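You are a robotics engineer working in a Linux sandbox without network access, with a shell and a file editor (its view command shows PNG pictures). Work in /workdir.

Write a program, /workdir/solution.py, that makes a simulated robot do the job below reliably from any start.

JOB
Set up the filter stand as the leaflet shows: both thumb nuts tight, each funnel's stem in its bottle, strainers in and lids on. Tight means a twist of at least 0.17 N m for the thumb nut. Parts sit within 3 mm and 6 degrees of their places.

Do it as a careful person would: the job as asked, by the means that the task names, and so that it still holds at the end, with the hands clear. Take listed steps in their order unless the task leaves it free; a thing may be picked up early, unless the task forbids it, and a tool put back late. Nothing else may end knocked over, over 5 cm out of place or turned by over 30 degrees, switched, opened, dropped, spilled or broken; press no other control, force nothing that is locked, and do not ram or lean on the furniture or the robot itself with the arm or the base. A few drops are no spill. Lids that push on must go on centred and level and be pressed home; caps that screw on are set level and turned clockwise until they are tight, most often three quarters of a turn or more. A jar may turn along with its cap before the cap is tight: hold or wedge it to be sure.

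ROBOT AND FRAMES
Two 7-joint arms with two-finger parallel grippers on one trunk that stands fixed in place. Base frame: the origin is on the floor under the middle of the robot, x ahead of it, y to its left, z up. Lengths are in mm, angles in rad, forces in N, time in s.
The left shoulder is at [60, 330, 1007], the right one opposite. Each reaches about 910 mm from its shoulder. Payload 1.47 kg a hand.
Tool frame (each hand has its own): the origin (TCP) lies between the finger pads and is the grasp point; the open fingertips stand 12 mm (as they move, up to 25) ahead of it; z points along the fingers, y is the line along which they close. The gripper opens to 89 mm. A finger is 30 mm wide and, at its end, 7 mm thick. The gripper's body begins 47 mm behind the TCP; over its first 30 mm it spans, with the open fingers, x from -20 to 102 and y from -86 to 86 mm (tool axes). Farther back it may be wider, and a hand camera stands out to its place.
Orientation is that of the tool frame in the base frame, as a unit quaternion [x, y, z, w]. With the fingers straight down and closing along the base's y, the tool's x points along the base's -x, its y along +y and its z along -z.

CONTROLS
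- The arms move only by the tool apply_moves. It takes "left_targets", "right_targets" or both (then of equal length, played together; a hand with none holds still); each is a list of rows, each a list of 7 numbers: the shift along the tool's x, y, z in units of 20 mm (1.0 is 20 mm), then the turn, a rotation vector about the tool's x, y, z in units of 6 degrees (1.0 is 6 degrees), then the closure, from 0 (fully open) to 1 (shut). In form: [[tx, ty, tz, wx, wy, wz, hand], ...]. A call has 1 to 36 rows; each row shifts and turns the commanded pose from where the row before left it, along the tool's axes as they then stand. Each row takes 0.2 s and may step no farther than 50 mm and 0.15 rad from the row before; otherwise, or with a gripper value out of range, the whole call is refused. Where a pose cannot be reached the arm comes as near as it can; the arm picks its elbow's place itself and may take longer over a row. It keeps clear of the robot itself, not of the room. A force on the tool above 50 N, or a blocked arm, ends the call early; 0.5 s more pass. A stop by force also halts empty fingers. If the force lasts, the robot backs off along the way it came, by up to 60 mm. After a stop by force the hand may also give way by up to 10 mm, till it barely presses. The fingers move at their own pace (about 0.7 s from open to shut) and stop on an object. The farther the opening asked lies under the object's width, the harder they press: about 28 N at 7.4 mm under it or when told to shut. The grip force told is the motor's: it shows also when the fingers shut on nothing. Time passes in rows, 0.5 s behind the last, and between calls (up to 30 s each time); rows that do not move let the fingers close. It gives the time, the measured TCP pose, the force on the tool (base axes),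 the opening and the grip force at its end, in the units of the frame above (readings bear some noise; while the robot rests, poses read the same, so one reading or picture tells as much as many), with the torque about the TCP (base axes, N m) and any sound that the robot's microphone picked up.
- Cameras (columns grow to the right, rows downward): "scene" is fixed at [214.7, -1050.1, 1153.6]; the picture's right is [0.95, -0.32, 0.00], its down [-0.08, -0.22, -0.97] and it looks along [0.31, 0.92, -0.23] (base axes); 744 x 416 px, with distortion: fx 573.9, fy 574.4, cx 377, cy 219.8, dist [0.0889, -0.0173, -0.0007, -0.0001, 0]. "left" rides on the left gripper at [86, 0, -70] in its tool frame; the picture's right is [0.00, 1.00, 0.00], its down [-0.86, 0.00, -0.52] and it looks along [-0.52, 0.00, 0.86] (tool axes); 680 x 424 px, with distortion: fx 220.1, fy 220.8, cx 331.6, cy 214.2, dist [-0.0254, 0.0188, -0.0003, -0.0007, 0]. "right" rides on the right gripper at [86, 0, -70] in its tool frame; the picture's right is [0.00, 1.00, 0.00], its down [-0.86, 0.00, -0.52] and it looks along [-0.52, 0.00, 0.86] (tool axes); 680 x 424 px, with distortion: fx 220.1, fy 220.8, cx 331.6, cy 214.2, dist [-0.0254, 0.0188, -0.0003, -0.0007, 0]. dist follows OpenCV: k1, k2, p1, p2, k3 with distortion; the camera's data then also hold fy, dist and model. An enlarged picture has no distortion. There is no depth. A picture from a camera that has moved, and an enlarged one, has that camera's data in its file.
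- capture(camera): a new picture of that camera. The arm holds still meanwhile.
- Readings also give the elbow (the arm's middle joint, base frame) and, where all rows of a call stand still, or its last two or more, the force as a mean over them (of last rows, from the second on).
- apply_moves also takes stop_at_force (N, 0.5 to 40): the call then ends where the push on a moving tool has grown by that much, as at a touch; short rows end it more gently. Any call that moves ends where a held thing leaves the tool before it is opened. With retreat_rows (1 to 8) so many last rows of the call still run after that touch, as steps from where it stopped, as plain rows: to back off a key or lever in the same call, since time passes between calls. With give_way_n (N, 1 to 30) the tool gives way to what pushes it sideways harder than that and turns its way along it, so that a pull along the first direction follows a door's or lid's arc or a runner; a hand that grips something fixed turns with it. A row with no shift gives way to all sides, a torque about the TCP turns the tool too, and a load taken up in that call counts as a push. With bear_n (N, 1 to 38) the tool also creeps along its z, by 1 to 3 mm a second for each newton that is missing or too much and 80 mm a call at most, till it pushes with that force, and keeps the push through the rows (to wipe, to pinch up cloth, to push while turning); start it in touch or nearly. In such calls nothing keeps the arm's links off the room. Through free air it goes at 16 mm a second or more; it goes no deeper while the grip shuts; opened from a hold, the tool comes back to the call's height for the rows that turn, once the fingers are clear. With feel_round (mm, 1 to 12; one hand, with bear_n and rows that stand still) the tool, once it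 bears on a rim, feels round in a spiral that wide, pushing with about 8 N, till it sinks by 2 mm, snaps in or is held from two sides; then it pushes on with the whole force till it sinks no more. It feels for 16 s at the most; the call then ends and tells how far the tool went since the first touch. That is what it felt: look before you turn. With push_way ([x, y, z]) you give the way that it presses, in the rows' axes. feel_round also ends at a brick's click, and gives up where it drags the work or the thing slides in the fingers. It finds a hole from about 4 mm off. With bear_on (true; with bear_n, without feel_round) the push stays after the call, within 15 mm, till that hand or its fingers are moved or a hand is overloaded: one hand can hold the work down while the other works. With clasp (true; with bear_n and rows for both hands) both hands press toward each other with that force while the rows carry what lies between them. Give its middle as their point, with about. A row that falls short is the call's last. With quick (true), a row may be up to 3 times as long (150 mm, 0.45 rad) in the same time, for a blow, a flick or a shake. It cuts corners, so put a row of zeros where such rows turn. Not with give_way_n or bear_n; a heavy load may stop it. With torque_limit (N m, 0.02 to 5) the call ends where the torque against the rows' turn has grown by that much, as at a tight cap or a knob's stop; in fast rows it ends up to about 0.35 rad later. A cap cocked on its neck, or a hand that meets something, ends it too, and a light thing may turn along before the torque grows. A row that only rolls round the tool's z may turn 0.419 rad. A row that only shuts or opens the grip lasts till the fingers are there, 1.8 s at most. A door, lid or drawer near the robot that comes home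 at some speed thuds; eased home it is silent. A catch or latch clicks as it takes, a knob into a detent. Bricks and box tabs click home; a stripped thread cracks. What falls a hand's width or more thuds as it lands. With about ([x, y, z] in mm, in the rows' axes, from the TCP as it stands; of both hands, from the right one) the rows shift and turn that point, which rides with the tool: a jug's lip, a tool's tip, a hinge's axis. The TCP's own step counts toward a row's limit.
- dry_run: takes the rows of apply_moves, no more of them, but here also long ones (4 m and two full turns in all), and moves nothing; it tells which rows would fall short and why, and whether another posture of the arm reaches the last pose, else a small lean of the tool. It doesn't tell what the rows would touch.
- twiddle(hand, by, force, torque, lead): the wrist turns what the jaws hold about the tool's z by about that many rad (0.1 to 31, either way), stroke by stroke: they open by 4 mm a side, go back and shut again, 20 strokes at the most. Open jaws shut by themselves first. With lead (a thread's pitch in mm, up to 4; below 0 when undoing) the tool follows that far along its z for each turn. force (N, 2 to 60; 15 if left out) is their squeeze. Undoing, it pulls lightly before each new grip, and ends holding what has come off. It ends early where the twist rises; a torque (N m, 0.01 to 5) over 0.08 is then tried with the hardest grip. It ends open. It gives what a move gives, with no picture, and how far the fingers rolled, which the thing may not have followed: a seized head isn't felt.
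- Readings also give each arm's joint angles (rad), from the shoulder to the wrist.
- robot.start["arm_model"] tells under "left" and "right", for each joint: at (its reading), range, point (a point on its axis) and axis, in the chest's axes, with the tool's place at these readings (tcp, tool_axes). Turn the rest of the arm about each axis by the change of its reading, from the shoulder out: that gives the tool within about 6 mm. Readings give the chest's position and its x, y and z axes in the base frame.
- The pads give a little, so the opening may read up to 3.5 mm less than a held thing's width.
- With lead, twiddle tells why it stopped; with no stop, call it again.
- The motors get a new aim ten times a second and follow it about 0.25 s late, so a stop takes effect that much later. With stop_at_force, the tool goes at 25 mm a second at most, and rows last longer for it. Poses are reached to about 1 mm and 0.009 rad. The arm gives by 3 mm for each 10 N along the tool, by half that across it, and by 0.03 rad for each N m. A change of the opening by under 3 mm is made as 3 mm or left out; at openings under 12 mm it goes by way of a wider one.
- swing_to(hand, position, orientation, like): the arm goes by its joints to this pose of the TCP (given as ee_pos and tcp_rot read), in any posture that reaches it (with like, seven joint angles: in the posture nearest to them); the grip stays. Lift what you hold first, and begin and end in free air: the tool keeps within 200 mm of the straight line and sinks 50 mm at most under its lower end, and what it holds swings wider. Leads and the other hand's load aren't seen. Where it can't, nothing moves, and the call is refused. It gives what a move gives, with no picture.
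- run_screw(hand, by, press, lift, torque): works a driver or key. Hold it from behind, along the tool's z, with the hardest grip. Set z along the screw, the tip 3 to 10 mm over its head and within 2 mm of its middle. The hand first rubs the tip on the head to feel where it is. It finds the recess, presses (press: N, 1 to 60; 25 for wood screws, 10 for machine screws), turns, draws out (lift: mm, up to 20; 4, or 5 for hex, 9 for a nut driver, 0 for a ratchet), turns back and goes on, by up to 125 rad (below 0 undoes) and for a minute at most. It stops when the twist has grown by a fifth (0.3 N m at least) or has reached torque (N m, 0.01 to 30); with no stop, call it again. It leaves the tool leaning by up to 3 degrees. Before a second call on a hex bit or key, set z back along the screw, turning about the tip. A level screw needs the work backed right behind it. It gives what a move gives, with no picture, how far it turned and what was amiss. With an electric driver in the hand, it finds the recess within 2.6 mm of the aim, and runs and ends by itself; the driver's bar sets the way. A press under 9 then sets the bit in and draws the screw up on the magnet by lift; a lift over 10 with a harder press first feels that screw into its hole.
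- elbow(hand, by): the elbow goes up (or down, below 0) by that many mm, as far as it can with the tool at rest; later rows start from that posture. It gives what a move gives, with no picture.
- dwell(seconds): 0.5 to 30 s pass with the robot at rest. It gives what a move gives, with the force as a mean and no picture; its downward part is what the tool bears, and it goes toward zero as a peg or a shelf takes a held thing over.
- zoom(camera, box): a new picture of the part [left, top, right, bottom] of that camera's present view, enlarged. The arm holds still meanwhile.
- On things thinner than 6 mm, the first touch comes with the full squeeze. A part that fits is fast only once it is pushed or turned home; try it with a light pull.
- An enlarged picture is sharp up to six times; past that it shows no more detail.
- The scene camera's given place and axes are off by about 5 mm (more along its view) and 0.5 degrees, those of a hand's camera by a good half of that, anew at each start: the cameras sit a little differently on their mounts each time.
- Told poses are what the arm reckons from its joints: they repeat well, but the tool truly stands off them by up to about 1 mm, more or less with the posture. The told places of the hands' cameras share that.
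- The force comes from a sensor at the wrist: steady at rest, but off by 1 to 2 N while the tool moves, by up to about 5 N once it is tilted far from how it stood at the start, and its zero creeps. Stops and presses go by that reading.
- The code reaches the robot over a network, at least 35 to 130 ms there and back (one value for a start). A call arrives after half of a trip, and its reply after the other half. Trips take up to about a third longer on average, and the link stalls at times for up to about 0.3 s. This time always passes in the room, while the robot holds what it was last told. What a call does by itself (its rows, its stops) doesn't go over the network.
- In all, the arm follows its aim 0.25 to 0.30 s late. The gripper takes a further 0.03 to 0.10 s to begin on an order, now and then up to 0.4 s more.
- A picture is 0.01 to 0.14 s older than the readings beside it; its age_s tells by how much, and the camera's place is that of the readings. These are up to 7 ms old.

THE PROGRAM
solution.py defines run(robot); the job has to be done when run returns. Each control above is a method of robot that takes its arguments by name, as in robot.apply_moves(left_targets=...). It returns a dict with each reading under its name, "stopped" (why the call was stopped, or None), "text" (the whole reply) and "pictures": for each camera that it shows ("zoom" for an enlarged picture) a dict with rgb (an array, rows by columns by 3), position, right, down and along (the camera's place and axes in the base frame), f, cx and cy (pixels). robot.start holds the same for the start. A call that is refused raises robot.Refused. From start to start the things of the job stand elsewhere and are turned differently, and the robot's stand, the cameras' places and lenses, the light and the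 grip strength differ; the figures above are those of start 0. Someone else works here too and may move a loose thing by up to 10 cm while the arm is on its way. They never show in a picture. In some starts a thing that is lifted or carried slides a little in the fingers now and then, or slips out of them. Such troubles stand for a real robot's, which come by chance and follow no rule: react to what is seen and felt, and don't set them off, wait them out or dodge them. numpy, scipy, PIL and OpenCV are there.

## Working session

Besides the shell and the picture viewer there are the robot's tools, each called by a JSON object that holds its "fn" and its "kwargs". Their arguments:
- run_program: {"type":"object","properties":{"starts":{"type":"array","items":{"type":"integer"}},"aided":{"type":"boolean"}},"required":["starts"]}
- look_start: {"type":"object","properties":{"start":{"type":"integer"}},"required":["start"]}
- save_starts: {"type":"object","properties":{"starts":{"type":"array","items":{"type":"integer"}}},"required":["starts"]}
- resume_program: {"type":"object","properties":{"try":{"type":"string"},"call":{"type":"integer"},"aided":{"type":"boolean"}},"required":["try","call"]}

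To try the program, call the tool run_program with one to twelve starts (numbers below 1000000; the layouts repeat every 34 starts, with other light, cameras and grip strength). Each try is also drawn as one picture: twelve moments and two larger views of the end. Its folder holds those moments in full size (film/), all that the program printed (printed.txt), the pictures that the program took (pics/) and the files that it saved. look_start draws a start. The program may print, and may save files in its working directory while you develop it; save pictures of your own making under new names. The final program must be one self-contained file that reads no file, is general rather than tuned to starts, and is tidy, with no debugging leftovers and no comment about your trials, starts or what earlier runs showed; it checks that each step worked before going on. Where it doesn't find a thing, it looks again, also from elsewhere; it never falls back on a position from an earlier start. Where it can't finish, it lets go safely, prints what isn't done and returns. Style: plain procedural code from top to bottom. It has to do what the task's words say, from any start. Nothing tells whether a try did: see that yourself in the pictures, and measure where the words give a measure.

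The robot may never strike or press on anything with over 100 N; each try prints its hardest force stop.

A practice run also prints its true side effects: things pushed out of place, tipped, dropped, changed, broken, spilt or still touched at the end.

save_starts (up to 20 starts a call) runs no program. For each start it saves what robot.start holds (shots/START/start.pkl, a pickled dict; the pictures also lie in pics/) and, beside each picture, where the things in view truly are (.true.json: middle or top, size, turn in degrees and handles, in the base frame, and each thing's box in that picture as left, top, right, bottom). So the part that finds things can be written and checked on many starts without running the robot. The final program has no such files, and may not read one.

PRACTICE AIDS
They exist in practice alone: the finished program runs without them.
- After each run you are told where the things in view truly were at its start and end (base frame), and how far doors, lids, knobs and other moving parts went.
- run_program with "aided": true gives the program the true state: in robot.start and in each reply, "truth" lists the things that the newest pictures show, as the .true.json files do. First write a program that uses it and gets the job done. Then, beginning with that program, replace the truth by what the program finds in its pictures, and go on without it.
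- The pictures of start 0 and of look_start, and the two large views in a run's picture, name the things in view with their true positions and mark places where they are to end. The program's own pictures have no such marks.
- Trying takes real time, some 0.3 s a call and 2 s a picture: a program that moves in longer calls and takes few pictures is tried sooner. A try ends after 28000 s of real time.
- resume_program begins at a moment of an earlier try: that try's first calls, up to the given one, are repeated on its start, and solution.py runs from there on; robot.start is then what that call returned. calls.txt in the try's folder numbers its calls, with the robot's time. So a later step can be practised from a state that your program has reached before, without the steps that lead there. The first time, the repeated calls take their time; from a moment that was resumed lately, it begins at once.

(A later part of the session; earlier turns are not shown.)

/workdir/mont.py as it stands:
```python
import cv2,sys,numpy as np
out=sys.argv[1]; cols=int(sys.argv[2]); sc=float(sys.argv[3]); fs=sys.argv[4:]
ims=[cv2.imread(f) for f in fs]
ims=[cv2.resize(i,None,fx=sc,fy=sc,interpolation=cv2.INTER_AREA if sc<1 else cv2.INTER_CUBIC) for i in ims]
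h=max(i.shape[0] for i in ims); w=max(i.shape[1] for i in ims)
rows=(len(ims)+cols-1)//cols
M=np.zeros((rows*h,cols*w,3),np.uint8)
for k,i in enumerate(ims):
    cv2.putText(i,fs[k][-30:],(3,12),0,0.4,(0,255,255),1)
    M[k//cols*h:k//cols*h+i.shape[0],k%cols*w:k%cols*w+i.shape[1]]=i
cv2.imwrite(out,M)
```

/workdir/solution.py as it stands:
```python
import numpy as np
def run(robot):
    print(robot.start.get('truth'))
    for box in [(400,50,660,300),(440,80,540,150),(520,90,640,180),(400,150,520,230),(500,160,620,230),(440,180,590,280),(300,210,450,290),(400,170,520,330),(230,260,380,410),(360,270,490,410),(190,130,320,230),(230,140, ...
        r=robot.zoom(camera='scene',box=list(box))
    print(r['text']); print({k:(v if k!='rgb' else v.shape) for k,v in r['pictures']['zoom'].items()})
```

{"fn": "run_program", "kwargs": {"starts": [2], "aided": true}}

```text
start 2: the program ran to its end; ended at 1 s after 12 calls; force stops 0; side effects: none; picture: runs/003_start2/film.png
truly, at the start (base frame, mm): filter stand base middle [580.0, 89.0, 752.0], turned 150.0 degrees; funnel bridge middle [346.0, -52.0, 752.0], turned 93.0 degrees; square post middle [629.0, -65.0, 831.0], turned -81.0 degrees; catch bottle middle [460.0, -122.0, 786.0], turned 128.0 degrees; plastic funnel middle [660.0, 459.0, 781.0], turned -4.0 degrees; cone strainer middle [530.0, 471.0, 765.0], turned -91.0 degrees; strainer lid middle [420.0, 346.0, 754.0], turned -67.0 degrees; square post middle [638.0, -124.0, 831.0], turned -81.0 degrees; catch bottle middle [459.0, -216.0, 786.0], turned -101.0 degrees; plastic funnel middle [453.0, 456.0, 781.0], turned -166.0 degrees; cone strainer middle [751.0, 349.0, 765.0], turned 141.0 degrees; strainer lid middle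 [404.0, 182.0, 754.0], turned -58.0 degrees; thumb nut middle [583.0, -72.0, 772.0], turned -81.0 degrees; thumb nut middle [592.0, -131.0, 772.0], turned -81.0 degrees; post block middle [612.0, -98.0, 756.0], turned -81.0 degrees; bridge rest middle [400.0, 50.0, 745.0], turned -90.0 degrees
truly, at the end (base frame, mm): filter stand base middle [580.0, 89.0, 752.0], turned 150.0 degrees; funnel bridge middle [346.0, -52.0, 752.0], turned 93.0 degrees; square post middle [629.0, -65.0, 831.0], turned -81.0 degrees; catch bottle middle [460.0, -122.0, 786.0], turned 128.0 degrees; plastic funnel middle [660.0, 459.0, 781.0], turned -4.0 degrees; cone strainer middle [530.0, 471.0, 765.0], turned -91.0 degrees; strainer lid middle [420.0, 346.0, 754.0], turned -67.0 degrees; square post middle [638.0, -124.0, 831.0], turned -81.0 degrees; catch bottle middle [459.0, -216.0, 786.0], turned -101.0 degrees; plastic funnel middle [453.0, 456.0, 781.0], turned -166.0 degrees; cone strainer middle [751.0, 349.0, 765.0], turned 141.0 degrees; strainer lid middle [404.0, 182.0, 754.0], turned -58.0 degrees; thumb nut middle [583.0, -72.0, 772.0], turned -81.0 degrees; thumb nut middle [592.0, -131.0, 772.0], turned -81.0 degrees; post block middle [612.0, -98.0, 756.0], turned -81.0 degrees; bridge rest middle [400.0, 50.0, 745.0], turned -90.0 degrees
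24.0], 'yaw': 150.0, 'tilt': 0, 'foot_top_z': [740.0, 764.0]}, {'name': 'funnel bridge', 'centre': [346.0, -52.0, 752.0], 'size': [212.0, 58.0, 12.0], 'yaw': 93.0, 'tilt': 11, 'foot_top_z': [740.0, 763.0]}, {'name': 'square post', 'centre': [629.0, -65.0, 831.0], 'size': [14.0, 14.0, 170.0], 'yaw': -81.0, 'tilt': 0, 'foot_top_z': [746.0, 916.0]}, {'name': 'catch bottle', 'centre': [460.0, -122.0, 786.0], 'size': [48.0, 48.0, 92.0], 'yaw': 128.0, 'tilt': 0, 'foot_top_z': [740.0, 832.0]}, {'name': 'plastic funnel', 'centre': [660.0, 459.0, 781.0], 'size': [54.0, 54.0, 82.0], 'yaw': -4.0, 'tilt': 0, 'foot_top_z': [740.0, 822.0]}, {'name': 'cone strainer', 'centre': [530.0, 471.0, 765.0], 'size': [54.0, 54.0, 51.0], 'yaw': -91.0, 'tilt': 0, 'foot_top_z': [740.0, 791.0]}, {'name': 'strainer lid', 'centre': [420.0, 346.0, 754.0], 'size': [54.0, 54.0, 27.0], 'yaw': -67.0, 'tilt': 0, 'foot_top_z': [740.0, 767.0]}, {'name': 'square post', 'centre': [638.0, -124.0, 831.0], 'size': [14.0, 14.0, 170.0], 'yaw': -81.0, 'tilt': 0, 'foot_top_z': [746.0, 916.0]}, {'name': 'catch bottle', 'centre': [459.0, -216.0, 786.0], 'size': [48.0, 48.0, 92.0], 'yaw': -101.0, 'tilt': 0, 'foot_top_z': [740.0, 832.0]}, {'name': 'plastic funnel', 'centre': [453.0, 456.0, 781.0], 'size': [54.0, 54.0, 82.0], 'yaw': -166.0, 'tilt': 0, 'foot_top_z': [740.0, 822.0]}, {'name': 'cone strainer', 'centre': [751.0, 349.0, 765.0], 'size': [54.0, 54.0, 51.0], 'yaw': 141.0, 'tilt': 0, 'foot_top_z': [740.0, 791.0]}, {'name': 'strainer lid', 'centre': [404.0, 182.0, 754.0], 'size': [54.0, 54.0, 27.0], 'yaw': -58.0, 'tilt': 0, 'foot_top_z': [740.0, 767.0]}, {'name': 'thumb nut', 'centre': [583.0, -72.0, 772.0], 'size': [25.0, 25.0, 13.0], 'yaw': -81.0, 'tilt': 0, 'foot_top_z': [766.0, 779.0]}, {'name': 'thumb nut', 'centre':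 [592.0, -131.0, 772.0], 'size': [25.0, 25.0, 13.0], 'yaw': -81.0, 'tilt': 0, 'foot_top_z': [766.0, 779.0]}, {'name': 'post block', 'centre': [612.0, -98.0, 756.0], 'size': [110.0, 90.0, 33.0], 'yaw': -81.0, 'tilt': 0, 'foot_top_z': [740.0, 773.0]}, {'name': 'bridge rest', 'centre': [400.0, 50.0, 745.0], 'size': [148.0, 68.0, 10.0], 'yaw': -90.0, 'tilt': 0, 'foot_top_z': [740.0, 750.0]}]
3.48 times; it has an f, cx and cy of its own
{'position': array([  63.2, -596. , 1261.3]), 'right': array([ 0.806 , -0.5919,  0.    ]), 'down': array([-0.274 , -0.3731, -0.8864]), 'along': array([ 0.5246,  0.7145, -0.4629]), 'f': 1998.3, 'cx': 586.3, 'cy': 276.9, 'age_s': 0.11, 'rgb': (417, 744, 3)}
```

```bash
cd /workdir; ls -R runs/003_start2 | head -50; python3 mont.py v/a.png 2 1 $(ls runs/003_start2/pics/*zoom*.png | head -6);  python3 mont.py v/b.png 2 1 $(ls runs/003_start2/pics/*zoom*.png | tail -6)
```

```text
runs/003_start2:
calls.txt
film
film.png
pics
printed.txt
solution.py

runs/003_start2/film:
00_0s.png
01_0s.png
02_0s.png
03_0s.png
04_0s.png
05_0s.png
06_1s.png
07_1s.png
08_1s.png
09_1s.png
10_1s.png
11_1s.png

runs/003_start2/pics:
000_left.json
000_left.png
000_right.json
000_right.png
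000_scene.json
000_scene.png
001_zoom.json
001_zoom.png
002_zoom.json
002_zoom.png
003_zoom.json
003_zoom.png
004_zoom.json
004_zoom.png
005_zoom.json
005_zoom.png
006_zoom.json
006_zoom.png
007_zoom.json
007_zoom.png
008_zoom.json
008_zoom.png
009_zoom.json
009_zoom.png
010_zoom.json
010_zoom.png
011_zoom.json
```

View /workdir/v/a.png

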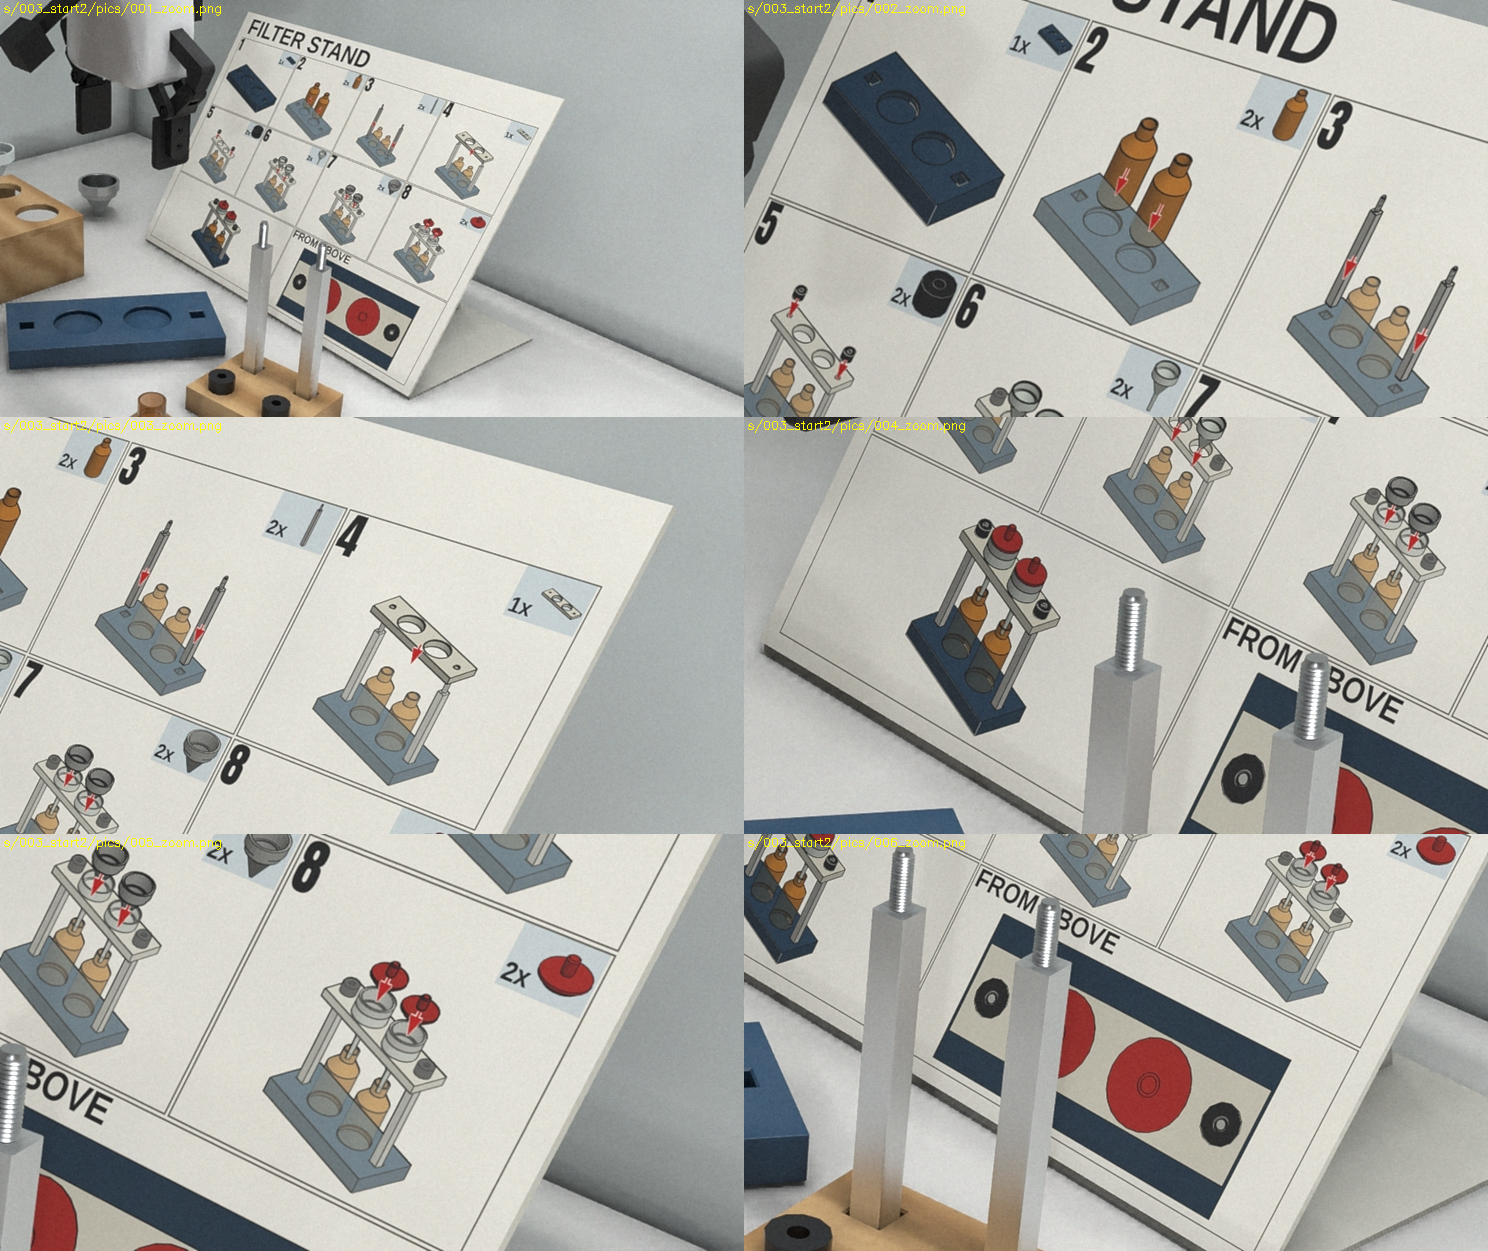

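View /workdir/v/b.png

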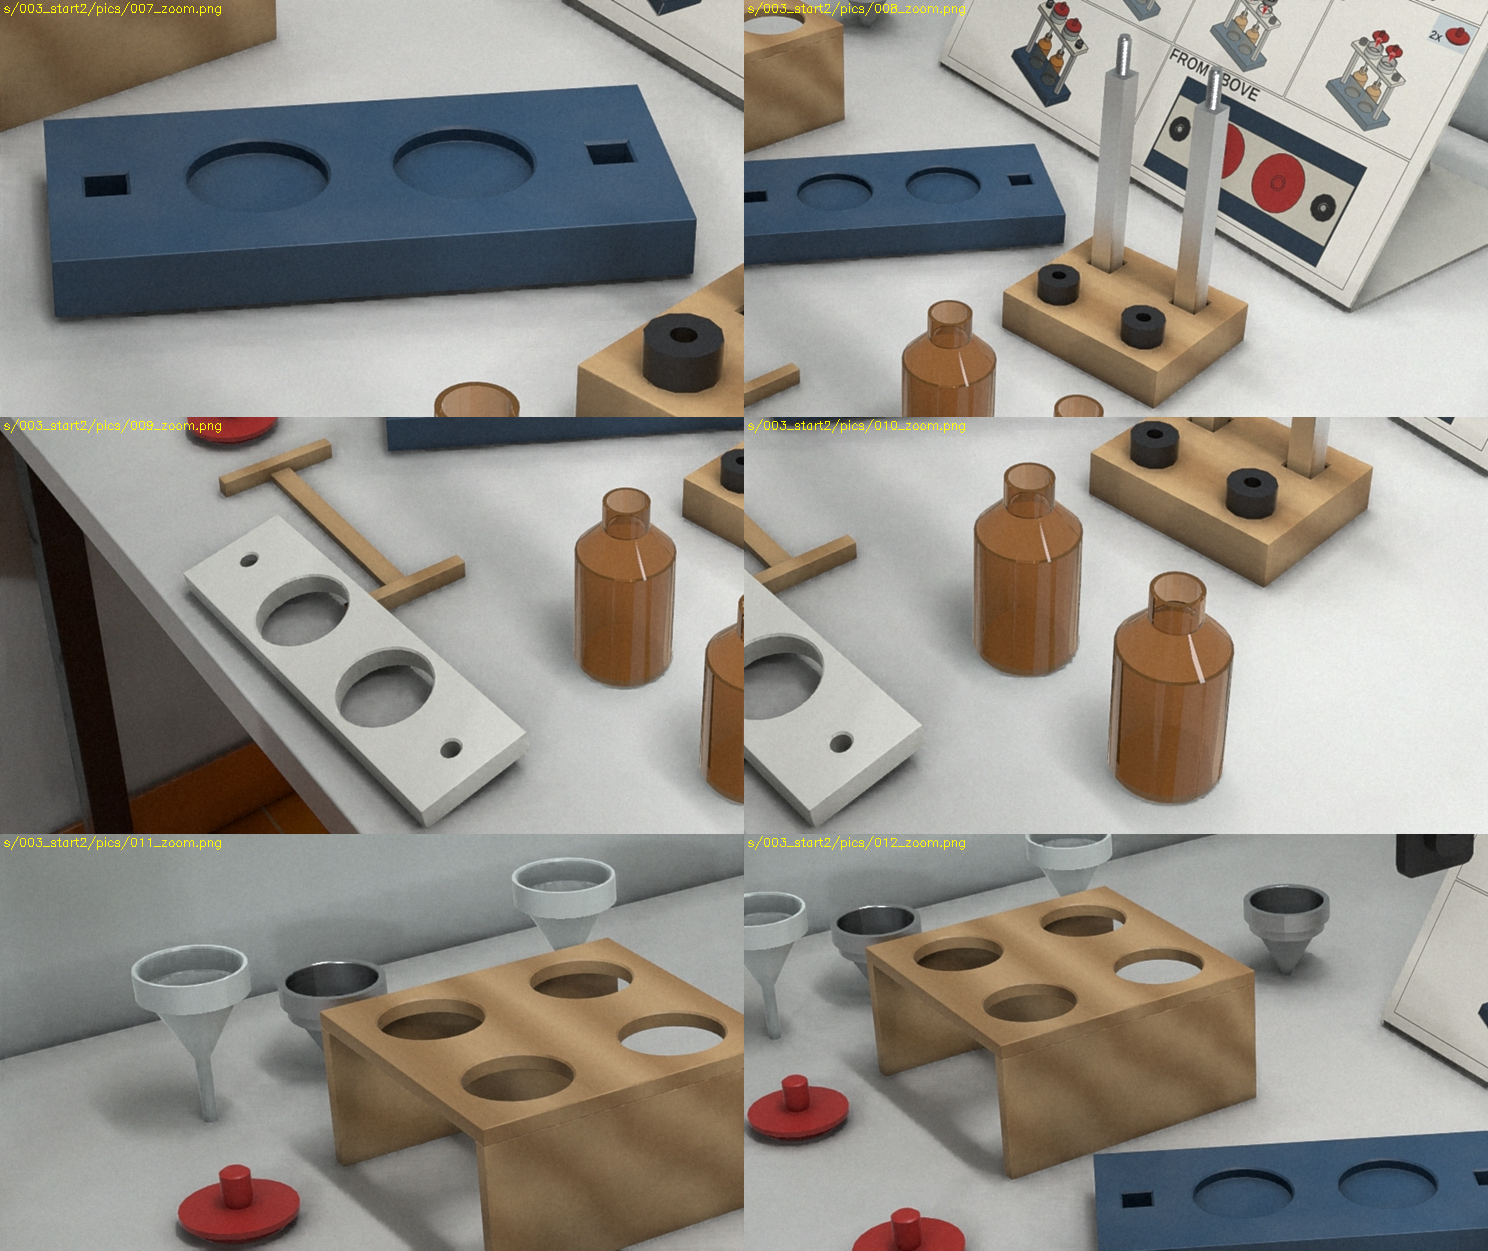

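View /workdir/runs/003_start2/film.png

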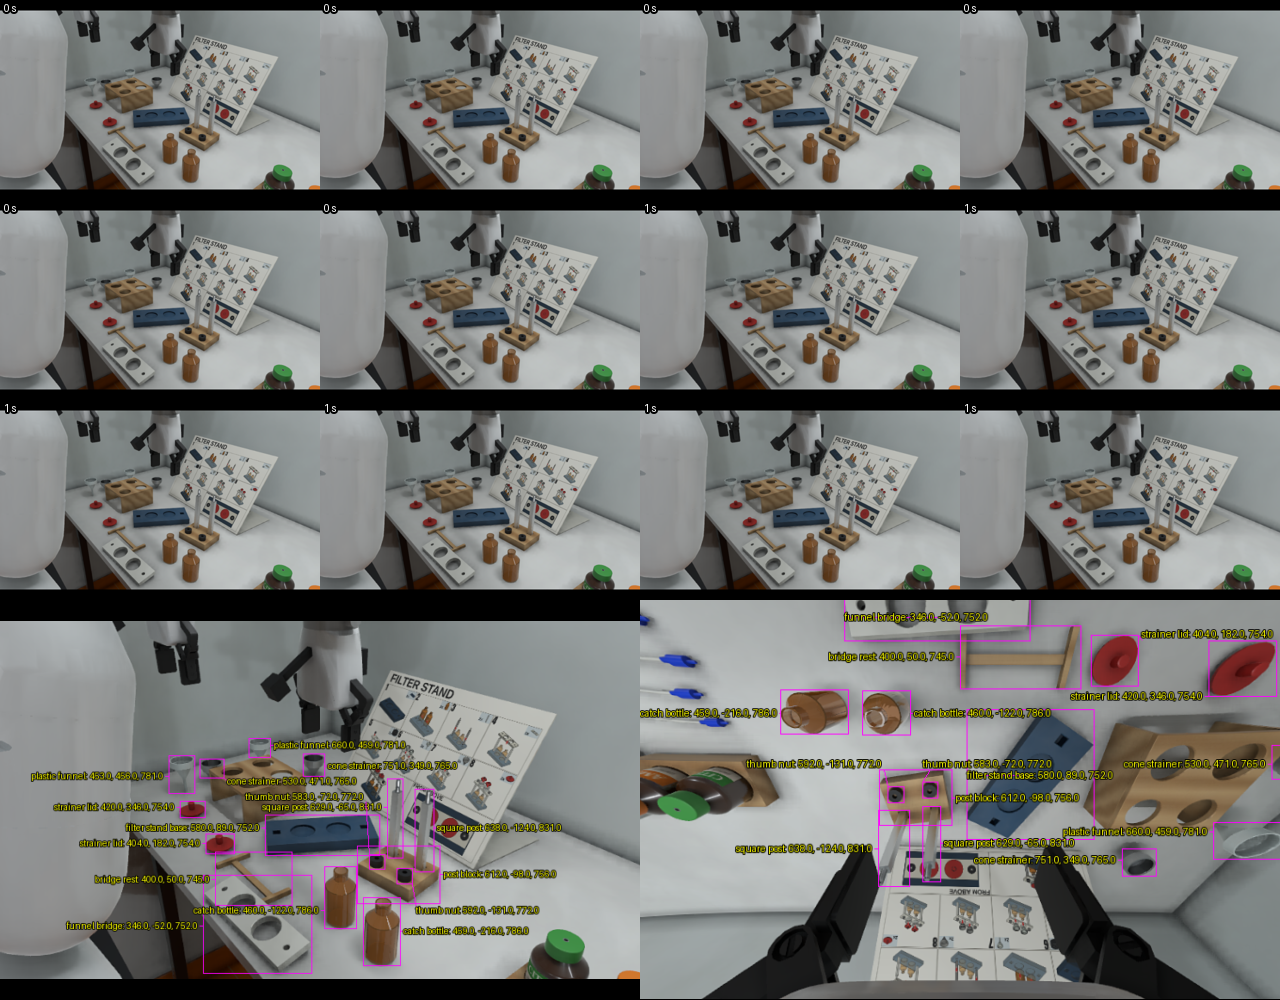

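```bash
cd /workdir; cat > tr.py <<'E'
import json,pickle,numpy as np
def truth(s):
    T={}
    for c in ['scene','left','right']:
        for t in json.load(open(f'shots/{s%34}/pics/000_{c}.true.json'))['things']:
            T[(t['name'],tuple(t['centre']))]=t
    return [T[k] for k in sorted(T)]
E
python3 - <<'E'
from tr import *
L=np.array([60,330]);R=np.array([60,-330])
def d(p): return '%d/%d'%(np.linalg.norm(p-L),np.linalg.norm(p-R))
for s in range(34):
    T=truth(s); o=[]
    b=[t for t in T if t['name']=='filter stand base'][0]
    c=np.array(b['centre'][:2]);u=np.array([np.cos(np.radians(b['yaw'])),np.sin(np.radians(b['yaw']))])
    o.append('S '+d(c+86*u)+' '+d(c-86*u)+' P '+d(c+34*u)+' '+d(c-34*u))
    for n,k,S in [('catch bottle','b',R),('square post','p',R),('thumb nut','n',R),('plastic funnel','f',L),('cone strainer','s',L),('strainer lid','l',L)]:
        o.append(k+' '+' '.join('%d'%np.linalg.norm(np.array(t['centre'][:2])-S) for t in T if t['name']==n))
    print(s,int(b['yaw'])%180,' | '.join(o))
E
```

```text
0 81 S 715/588 645/688 P 690/615 662/655 | b 435 550 | p 697 705 | n 650 659 | f 752 732 | s 530 652 | l 412 417
1 168 S 649/608 811/747 P 698/649 762/704 | b 428 723 | p 648 661 | n 602 616 | f 420 602 | s 583 717 | l 447 490
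2 150 S 487/641 658/703 P 539/656 607/680 | b 414 450 | p 627 613 | n 583 568 | f 412 613 | s 490 691 | l 374 360
3 67 S 648/750 662/610 P 648/706 653/651 | b 462 510 | p 486 502 | n 440 457 | f 572 577 | s 499 556 | l 393 682
4 85 S 632/685 712/592 P 652/653 684/616 | b 368 449 | p 550 579 | n 508 539 | f 418 579 | s 555 600 | l 318 387
5 101 S 691/567 567/623 P 651/579 602/601 | b 393 471 | p 626 628 | n 580 581 | f 431 724 | s 686 709 | l 358 574
6 101 S 628/625 526/704 P 594/646 553/677 | b 476 450 | p 599 627 | n 557 587 | f 508 682 | s 510 757 | l 415 429
7 128 S 633/738 785/762 P 678/741 738/751 | b 499 752 | p 628 635 | n 580 589 | f 449 431 | s 522 776 | l 521 615
8 95 S 760/636 657/695 P 726/650 685/673 | b 493 786 | p 628 666 | n 592 632 | f 661 652 | s 460 764 | l 455 530
9 111 S 565/649 702/619 P 605/635 659/623 | b 409 476 | p 593 612 | n 547 569 | f 686 737 | s 386 461 | l 325 433
10 176 S 487/713 657/829 P 538/746 605/792 | b 467 758 | p 656 674 | n 611 630 | f 562 724 | s 507 551 | l 368 398
11 104 S 694/577 564/625 P 652/586 601/606 | b 392 502 | p 613 635 | n 569 592 | f 588 693 | s 491 738 | l 364 418
12 73 S 758/671 727/788 P 745/704 732/750 | b 500 623 | p 674 685 | n 628 640 | f 597 653 | s 473 558 | l 464 464
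13 78 S 768/653 715/755 P 748/681 727/721 | b 433 459 | p 642 652 | n 595 606 | f 638 689 | s 574 726 | l 404 443
14 93 S 526/717 605/615 P 545/684 577/643 | b 499 679 | p 680 665 | n 636 619 | f 314 590 | s 514 564 | l 368 423
15 85 S 655/647 746/567 P 679/619 715/587 | b 424 457 | p 684 697 | n 638 652 | f 638 749 | s 556 585 | l 424 480
16 80 S 709/733 773/638 P 725/701 750/664 | b 520 524 | p 676 671 | n 629 624 | f 614 717 | s 431 691 | l 335 479
17 106 S 634/717 753/680 P 667/702 715/687 | b 524 461 | p 621 644 | n 577 601 | f 476 637 | s 549 505 | l 346 418
18 12 S 551/628 691/785 P 592/675 647/737 | b 420 683 | p 579 622 | n 546 591 | f 602 716 | s 309 600 | l 406 419
19 161 S 620/544 783/671 P 669/580 733/631 | b 356 465 | p 636 662 | n 593 622 | f 452 742 | s 426 557 | l 414 720
20 87 S 625/647 569/760 P 603/678 581/723 | b 492 590 | p 658 696 | n 621 660 | f 686 703 | s 377 517 | l 413 423
21 142 S 806/707 635/627 P 754/680 686/648 | b 466 460 | p 640 658 | n 594 614 | f 419 670 | s 595 585 | l 443 686
22 0 S 801/711 662/550 P 757/662 703/598 | b 409 667 | p 557 591 | n 518 554 | f 370 720 | s 501 762 | l 391 450
23 91 S 653/544 553/634 P 620/568 580/603 | b 366 469 | p 581 600 | n 537 556 | f 546 659 | s 427 675 | l 360 337
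24 6 S 743/790 596/636 P 697/743 639/681 | b 515 502 | p 717 740 | n 673 698 | f 529 671 | s 580 750 | l 405 692
25 86 S 739/615 658/700 P 711/637 679/671 | b 436 756 | p 643 669 | n 600 629 | f 600 756 | s 453 751 | l 408 425
26 88 S 663/573 577/670 P 633/599 599/637 | b 421 721 | p 592 616 | n 548 573 | f 546 674 | s 472 723 | l 363 680
27 2 S 772/688 640/528 P 731/639 678/576 | b 398 522 | p 657 672 | n 610 627 | f 357 522 | s 499 609 | l 348 390
28 89 S 613/676 562/790 P 593/708 573/753 | b 447 497 | p 595 627 | n 555 587 | f 679 726 | s 505 665 | l 448 481
29 27 S 559/609 667/779 P 589/660 632/727 | b 532 553 | p 697 716 | n 652 672 | f 336 434 | s 510 526 | l 421 735
30 93 S 704/627 612/706 P 673/647 637/679 | b 505 550 | p 659 702 | n 626 672 | f 621 739 | s 572 820 | l 391 480
31 169 S 795/760 632/623 P 745/717 681/663 | b 427 511 | p 682 697 | n 637 652 | f 651 687 | s 431 749 | l 468 621
32 101 S 838/710 724/742 P 801/715 756/728 | b 410 536 | p 605 599 | n 558 552 | f 649 744 | s 436 601 | l 444 679
33 46 S 574/538 613/707 P 581/589 596/656 | b 364 489 | p 619 620 | n 572 573 | f 572 588 | s 395 511 | l 274 381
```

```bash
cd /workdir; python3 mont.py v/a.png 3 0.75 shots/{0,7,8,9,10,12,14,18,24,25,27,32}/pics/000_scene.png
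```

```text
(no output)
```

View /workdir/v/a.png

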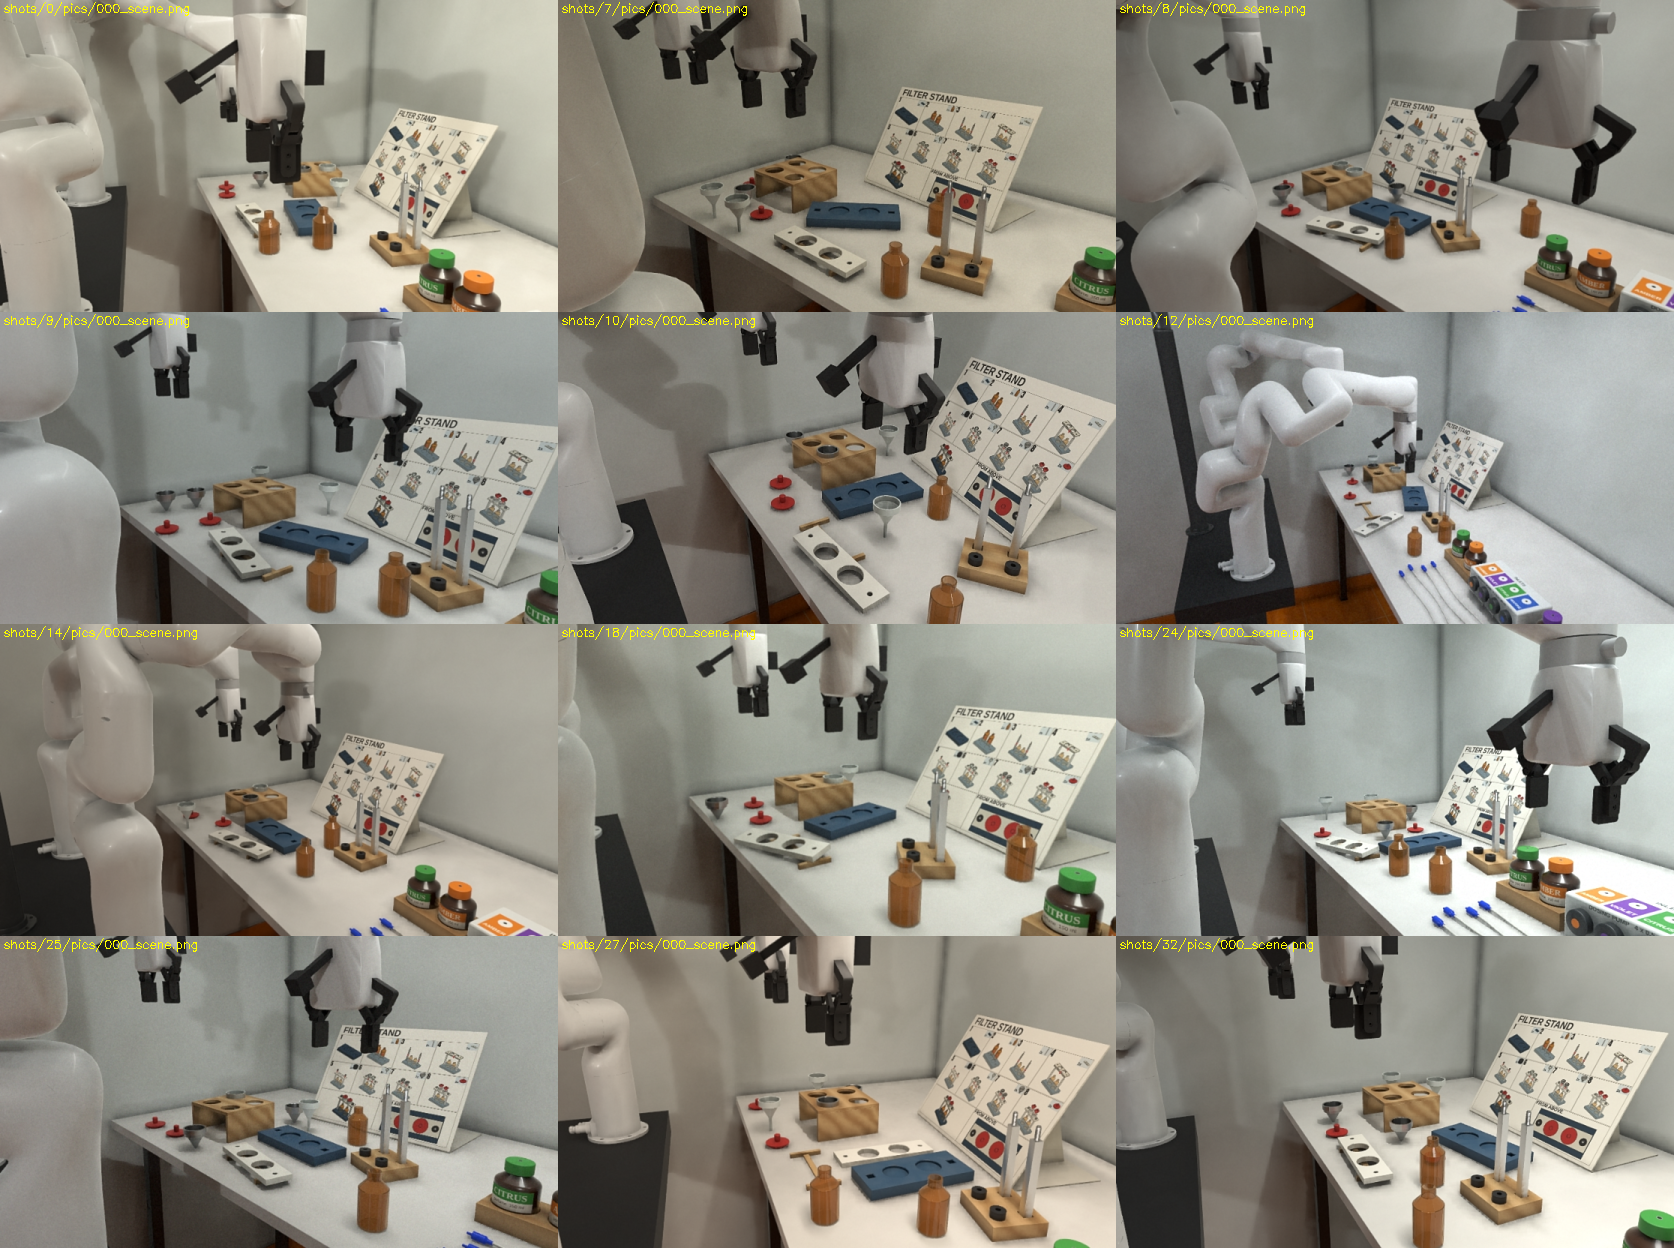

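```bash
cd /workdir
cat > exp_lib.py <<'E'
import numpy as np, time, pickle
from scipy.spatial.transform import Rotation as Rot
SH={'left':np.array([60,330,1007.]),'right':np.array([60,-330,1007.])}
class S: pass
def init(robot):
    S.robot=robot; S.r=robot.start; S.grip={'left':0.,'right':0.}; S.log=[]
def pose(h): return np.array(S.r[h+'_ee_pos']),Rot.from_quat(S.r[h+'_tcp_rot']).as_matrix()
def ori(yaw,tilt=0):
    # yaw: direction of tool x (camera side); tilt: fingers lean toward yaw
    return Rot.from_euler('z',yaw).as_matrix()@np.diag([1.,-1,-1])@Rot.from_euler('y',tilt).as_matrix()
def wrap(a): return (a+np.pi)%(2*np.pi)-np.pi
def az(h,p): return np.arctan2(p[1]-SH[h][1],p[0]-SH[h][0])
def call(name,**k):
    t=time.time(); r=getattr(S.robot,name)(**k)
    if 'left_ee_pos' in r: S.r=r
    S.dt=time.time()-t
    return r
def rows(p,R,path,g):
    out=[]
    for q,Q in path:
        out.append([*(R.T@(q-p)/20),*(Rot.from_matrix(R.T@Q).as_rotvec()/np.radians(6)),g]); p,R=q,Q
    return [[float(x) for x in r] for r in out]
def go(h,q,yaw,tilt=0,g=None,step=40,**k):
    if g is not None: S.grip[h]=g
    p,R=pose(h); q=np.array(q,float)
    y0=np.arctan2(R[0,1],-R[1,1])
    j7=S.r[h+'_joint angles'][6]
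    f0=wrap(y0-az(h,p)); f0=-j7+wrap(f0+j7)
    y0=az(h,p)+f0; y1=az(h,q)+wrap(yaw-az(h,q))
    A=ori(y0).T@R; B=ori(y1).T@ori(y1,tilt)
    rv=Rot.from_matrix(A.T@B).as_rotvec()
    n=int(max(1,np.ceil(np.linalg.norm(q-p)/step),np.ceil((abs(y1-y0)+np.linalg.norm(rv))/0.14)))
    path=[(p+(q-p)*t,ori(y0+(y1-y0)*t)@A@Rot.from_rotvec(rv*t).as_matrix()) for t in np.arange(1,n+1)/n]
    rw=rows(p,R,path,S.grip[h])
    for i in range(0,n,36):
        r=call('apply_moves',**{h+'_targets':rw[i:i+36]},**k)
        if r['stopped']: break
    p,R=pose(h)
    print('go',h,q.round(1),round(np.degrees(yaw)),round(np.degrees(tilt)),'err',(p-q).round(1),np.degrees(Rot.from_matrix(ori(yaw,tilt).T@R).as_rotvec()).round(2),'J',S.r[h+'_joint angles'],'F',S.r[h+'_force'],'w',S.r[h+'_gripper_width'],r['stopped'],'%.1f'%S.dt)
    return r
def snap(h,box=None,tag=''):
    r=call('capture',camera=h) if box is None else call('zoom',camera=h,box=[int(b) for b in box])
    pic=dict(r['pictures'][h if box is None else 'zoom']); pic['tag']=tag; pic['hand']=h; pic['read']={k:v for k,v in S.r.items() if k not in('pictures','text','arm_model')}
    S.log.append(pic); return pic
def save(n='log.pkl'): pickle.dump(S.log,open(n,'wb'))
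def things(name): 
    return [t for t in S.truth if t['name']==name]
E
cat > e1.py <<'E'
def run(robot):
    init(robot); d=np.radians
    p,R=pose('left'); r=go('left',[400,350,1060],d(180)); print(r['text']); print(r.keys(), r['pictures'].keys())
    go('left',[400,350,1060],0)
    snap('left'); print(S.dt, S.r.keys())
    go('right',[450,-250,1060],0); snap('right')
    go('right',[520,-50,1000],d(30),d(30)); snap('right'); snap('right',(170,106,510,318)); print(S.dt)
    go('right',[600,-100,1000],d(20),d(30)); snap('right')
    for rr in (690,700,710,720,740):
        go('right',[60+rr,-330,960],0)
    for rr in (760,800,840):
        go('right',[60+rr,-330,960],0,d(30))
    go('right',[450,-330,1060],0)
    for g in (0,.2,.4,.6,.8,1):
        go('right',[450,-330,1060],0,g=g); call('apply_moves',right_targets=[[0,0,0,0,0,0,g]]*2); print(S.r['right_gripper_width']); snap('right')
    go('left',[560,330,1000],0,d(30)); snap('left');snap('left',(170,106,510,318))
    r=robot.dry_run(left_targets=[[0,0,2.,0,0,0,0]]*10); print(r)
    save()
E
cat exp_lib.py e1.py > solution.py
```

```text
(no output)
```

{"fn": "run_program", "kwargs": {"starts": [2]}}

```text
start 2: the program ran to its end; ended at 43 s after 41 calls; force stops 0; side effects: none; picture: runs/004_start2/film.png
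truly, at the start (base frame, mm): filter stand base middle [580.0, 89.0, 752.0], turned 150.0 degrees; funnel bridge middle [346.0, -52.0, 752.0], turned 93.0 degrees; square post middle [629.0, -65.0, 831.0], turned -81.0 degrees; catch bottle middle [460.0, -122.0, 786.0], turned 128.0 degrees; plastic funnel middle [660.0, 459.0, 781.0], turned -4.0 degrees; cone strainer middle [530.0, 471.0, 765.0], turned -91.0 degrees; strainer lid middle [420.0, 346.0, 754.0], turned -67.0 degrees; square post middle [638.0, -124.0, 831.0], turned -81.0 degrees; catch bottle middle [459.0, -216.0, 786.0], turned -101.0 degrees; plastic funnel middle [453.0, 456.0, 781.0], turned -166.0 degrees; cone strainer middle [751.0, 349.0, 765.0], turned 141.0 degrees; strainer lid middle [404.0, 182.0, 754.0], turned -58.0 degrees; thumb nut middle [583.0, -72.0, 772.0], turned -81.0 degrees; thumb nut middle [592.0, -131.0, 772.0], turned -81.0 degrees; post block middle [612.0, -98.0, 756.0], turned -81.0 degrees; bridge rest middle [400.0, 50.0, 745.0], turned -90.0 degrees
truly, at the end (base frame, mm): filter stand base middle [580.0, 89.0, 752.0], turned 150.0 degrees; funnel bridge middle [346.0, -52.0, 752.0], turned 93.0 degrees; square post middle [629.0, -65.0, 831.0], turned -81.0 degrees; catch bottle middle [460.0, -122.0, 786.0], turned 128.0 degrees; plastic funnel middle [660.0, 459.0, 781.0], turned -4.0 degrees; cone strainer middle [530.0, 471.0, 765.0], turned -91.0 degrees; strainer lid middle [420.0, 346.0, 754.0], turned -67.0 degrees; square post middle [638.0, -124.0, 831.0], turned -81.0 degrees; catch bottle middle [459.0, -216.0, 786.0], turned -101.0 degrees; plastic funnel middle [453.0, 456.0, 781.0], turned -166.0 degrees; cone strainer middle [751.0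, 349.0, 765.0], turned 141.0 degrees; strainer lid middle [404.0, 182.0, 754.0], turned -58.0 degrees; thumb nut middle [583.0, -72.0, 772.0], turned -81.0 degrees; thumb nut middle [592.0, -131.0, 772.0], turned -81.0 degrees; citrus feed bottle middle [575.0, -405.0, 795.0], turned -90.0 degrees; funnel rack middle [560.0, 300.0, 779.0], turned -90.0 degrees
.7] [ 0.   -0.11 -0.11] J [-0.042, 1.103, 0.241, 0.368, -0.216, 1.682, 0.042] F [0.4, -0.5, 0.1] w 88.8 None 0.4
go right [ 780. -330.  960.] 0 0 err [-27.3   1.3  -0.7] [ 0.   -0.11 -0.11] J [-0.042, 1.103, 0.241, 0.368, -0.216, 1.682, 0.042] F [0.4, -0.5, 0.2] w 88.8 None 0.7
go right [ 800. -330.  960.] 0 0 err [-46.9   1.6  -0.9] [ 0.   -0.11 -0.11] J [-0.042, 1.101, 0.241, 0.372, -0.215, 1.679, 0.042] F [0.2, -0.6, 0.2] w 88.8 None 0.4
go right [ 820. -330.  960.] 0 30 err [-0.4  0.   0.3] [ 0.14 -0.2  -0.08] J [-0.222, 0.709, 0.321, 1.286, -0.312, 0.665, 0.166] F [-0.7, -0.9, -0.3] w 88.8 None 0.8
go right [ 860. -330.  960.] 0 30 err [0.3 0.  0.1] [-0.08  0.16 -0.14] J [-0.154, 0.904, 0.3, 0.949, -0.314, 0.794, 0.131] F [-0.9, -0.7, 0.5] w 88.8 None 0.8
go right [ 900. -330.  960.] 0 30 err [-14.8  -0.5  -0.5] [0.11 0.13 0.03] J [-0.056, 1.166, 0.227, 0.464, -0.236, 0.997, 0.054] F [-0.9, -0.5, 0.1] w 88.8 None 0.6
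go right [ 450. -330. 1060.] 0 0 err [ 1.2  1.5 -0.6] [-0.34  0.    0.34] J [-0.229, -0.305, 0.202, 2.08, 0.056, 1.361, -0.042] F [-0.1, -0.6, 0.0] w 88.8 None 1.9
go right [ 450. -330. 1060.] 0 0 err [-0.4 -0.1  0. ] [ 0.11  0.34 -0.23] J [-0.229, -0.314, 0.194, 2.087, 0.063, 1.358, -0.059] F [-0.2, -0.2, 0.0] w 88.8 None 0.8
88.8
go right [ 450. -330. 1060.] 0 0 err [ 0.2 -0.4 -0.1] [ 0.   -0.34 -0.23] J [-0.229, -0.302, 0.195, 2.075, 0.058, 1.372, -0.058] F [-0.3, -0.3, 0.0] w 70.7 None 0.7
70.7
go right [ 450. -330. 1060.] 0 0 err [-0.3  0.   0.4] [0.11 0.34 0.46] J [-0.229, -0.314, 0.195, 2.086, 0.063, 1.36, -0.049] F [0.0, -0.2, -0.2] w 52.9 None 0.7
52.9
go right [ 450. -330. 1060.] 0 0 err [ 0.3 -0.2  0.1] [-0.23  0.    0.  ] J [-0.229, -0.307, 0.197, 2.08, 0.056, 1.363, -0.052] F [0.0, -0.2, -0.2] w 35.9 None 0.6
35.9
go right [ 450. -330. 1060.] 0 0 err [ 0.3  0.4 -0.3] [ 0.11 -0.34  0.  ] J [-0.227, -0.302, 0.195, 2.075, 0.059, 1.37, -0.052] F [0.0, -0.1, 0.1] w 18.1 None 0.4
18.1
go right [ 450. -330. 1060.] 0 0 err [ 0.1 -0.1 -0.7] [0.23 0.23 0.  ] J [-0.227, -0.312, 0.192, 2.087, 0.063, 1.356, -0.058] F [0.2, -0.1, -0.1] w 0.0 None 0.4
0.0
go left [ 560.  330. 1000.] 0 30 err [-162.2   20.9   56.3] [  42.92   -4.93 -156.38] J [0.99, -0.716, -0.735, 2.206, -0.476, 1.532, -3.039] F [0.5, -1.8, 0.0] w 88.8 stopped in row 2 (left hand): the arm was blocked (forearm on something outside); the commanded pose is now the measured one 1.3
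{'stopped': None, 'text': 'every row is in reach', 'every row is in reach': '', 'pictures': {}}
```

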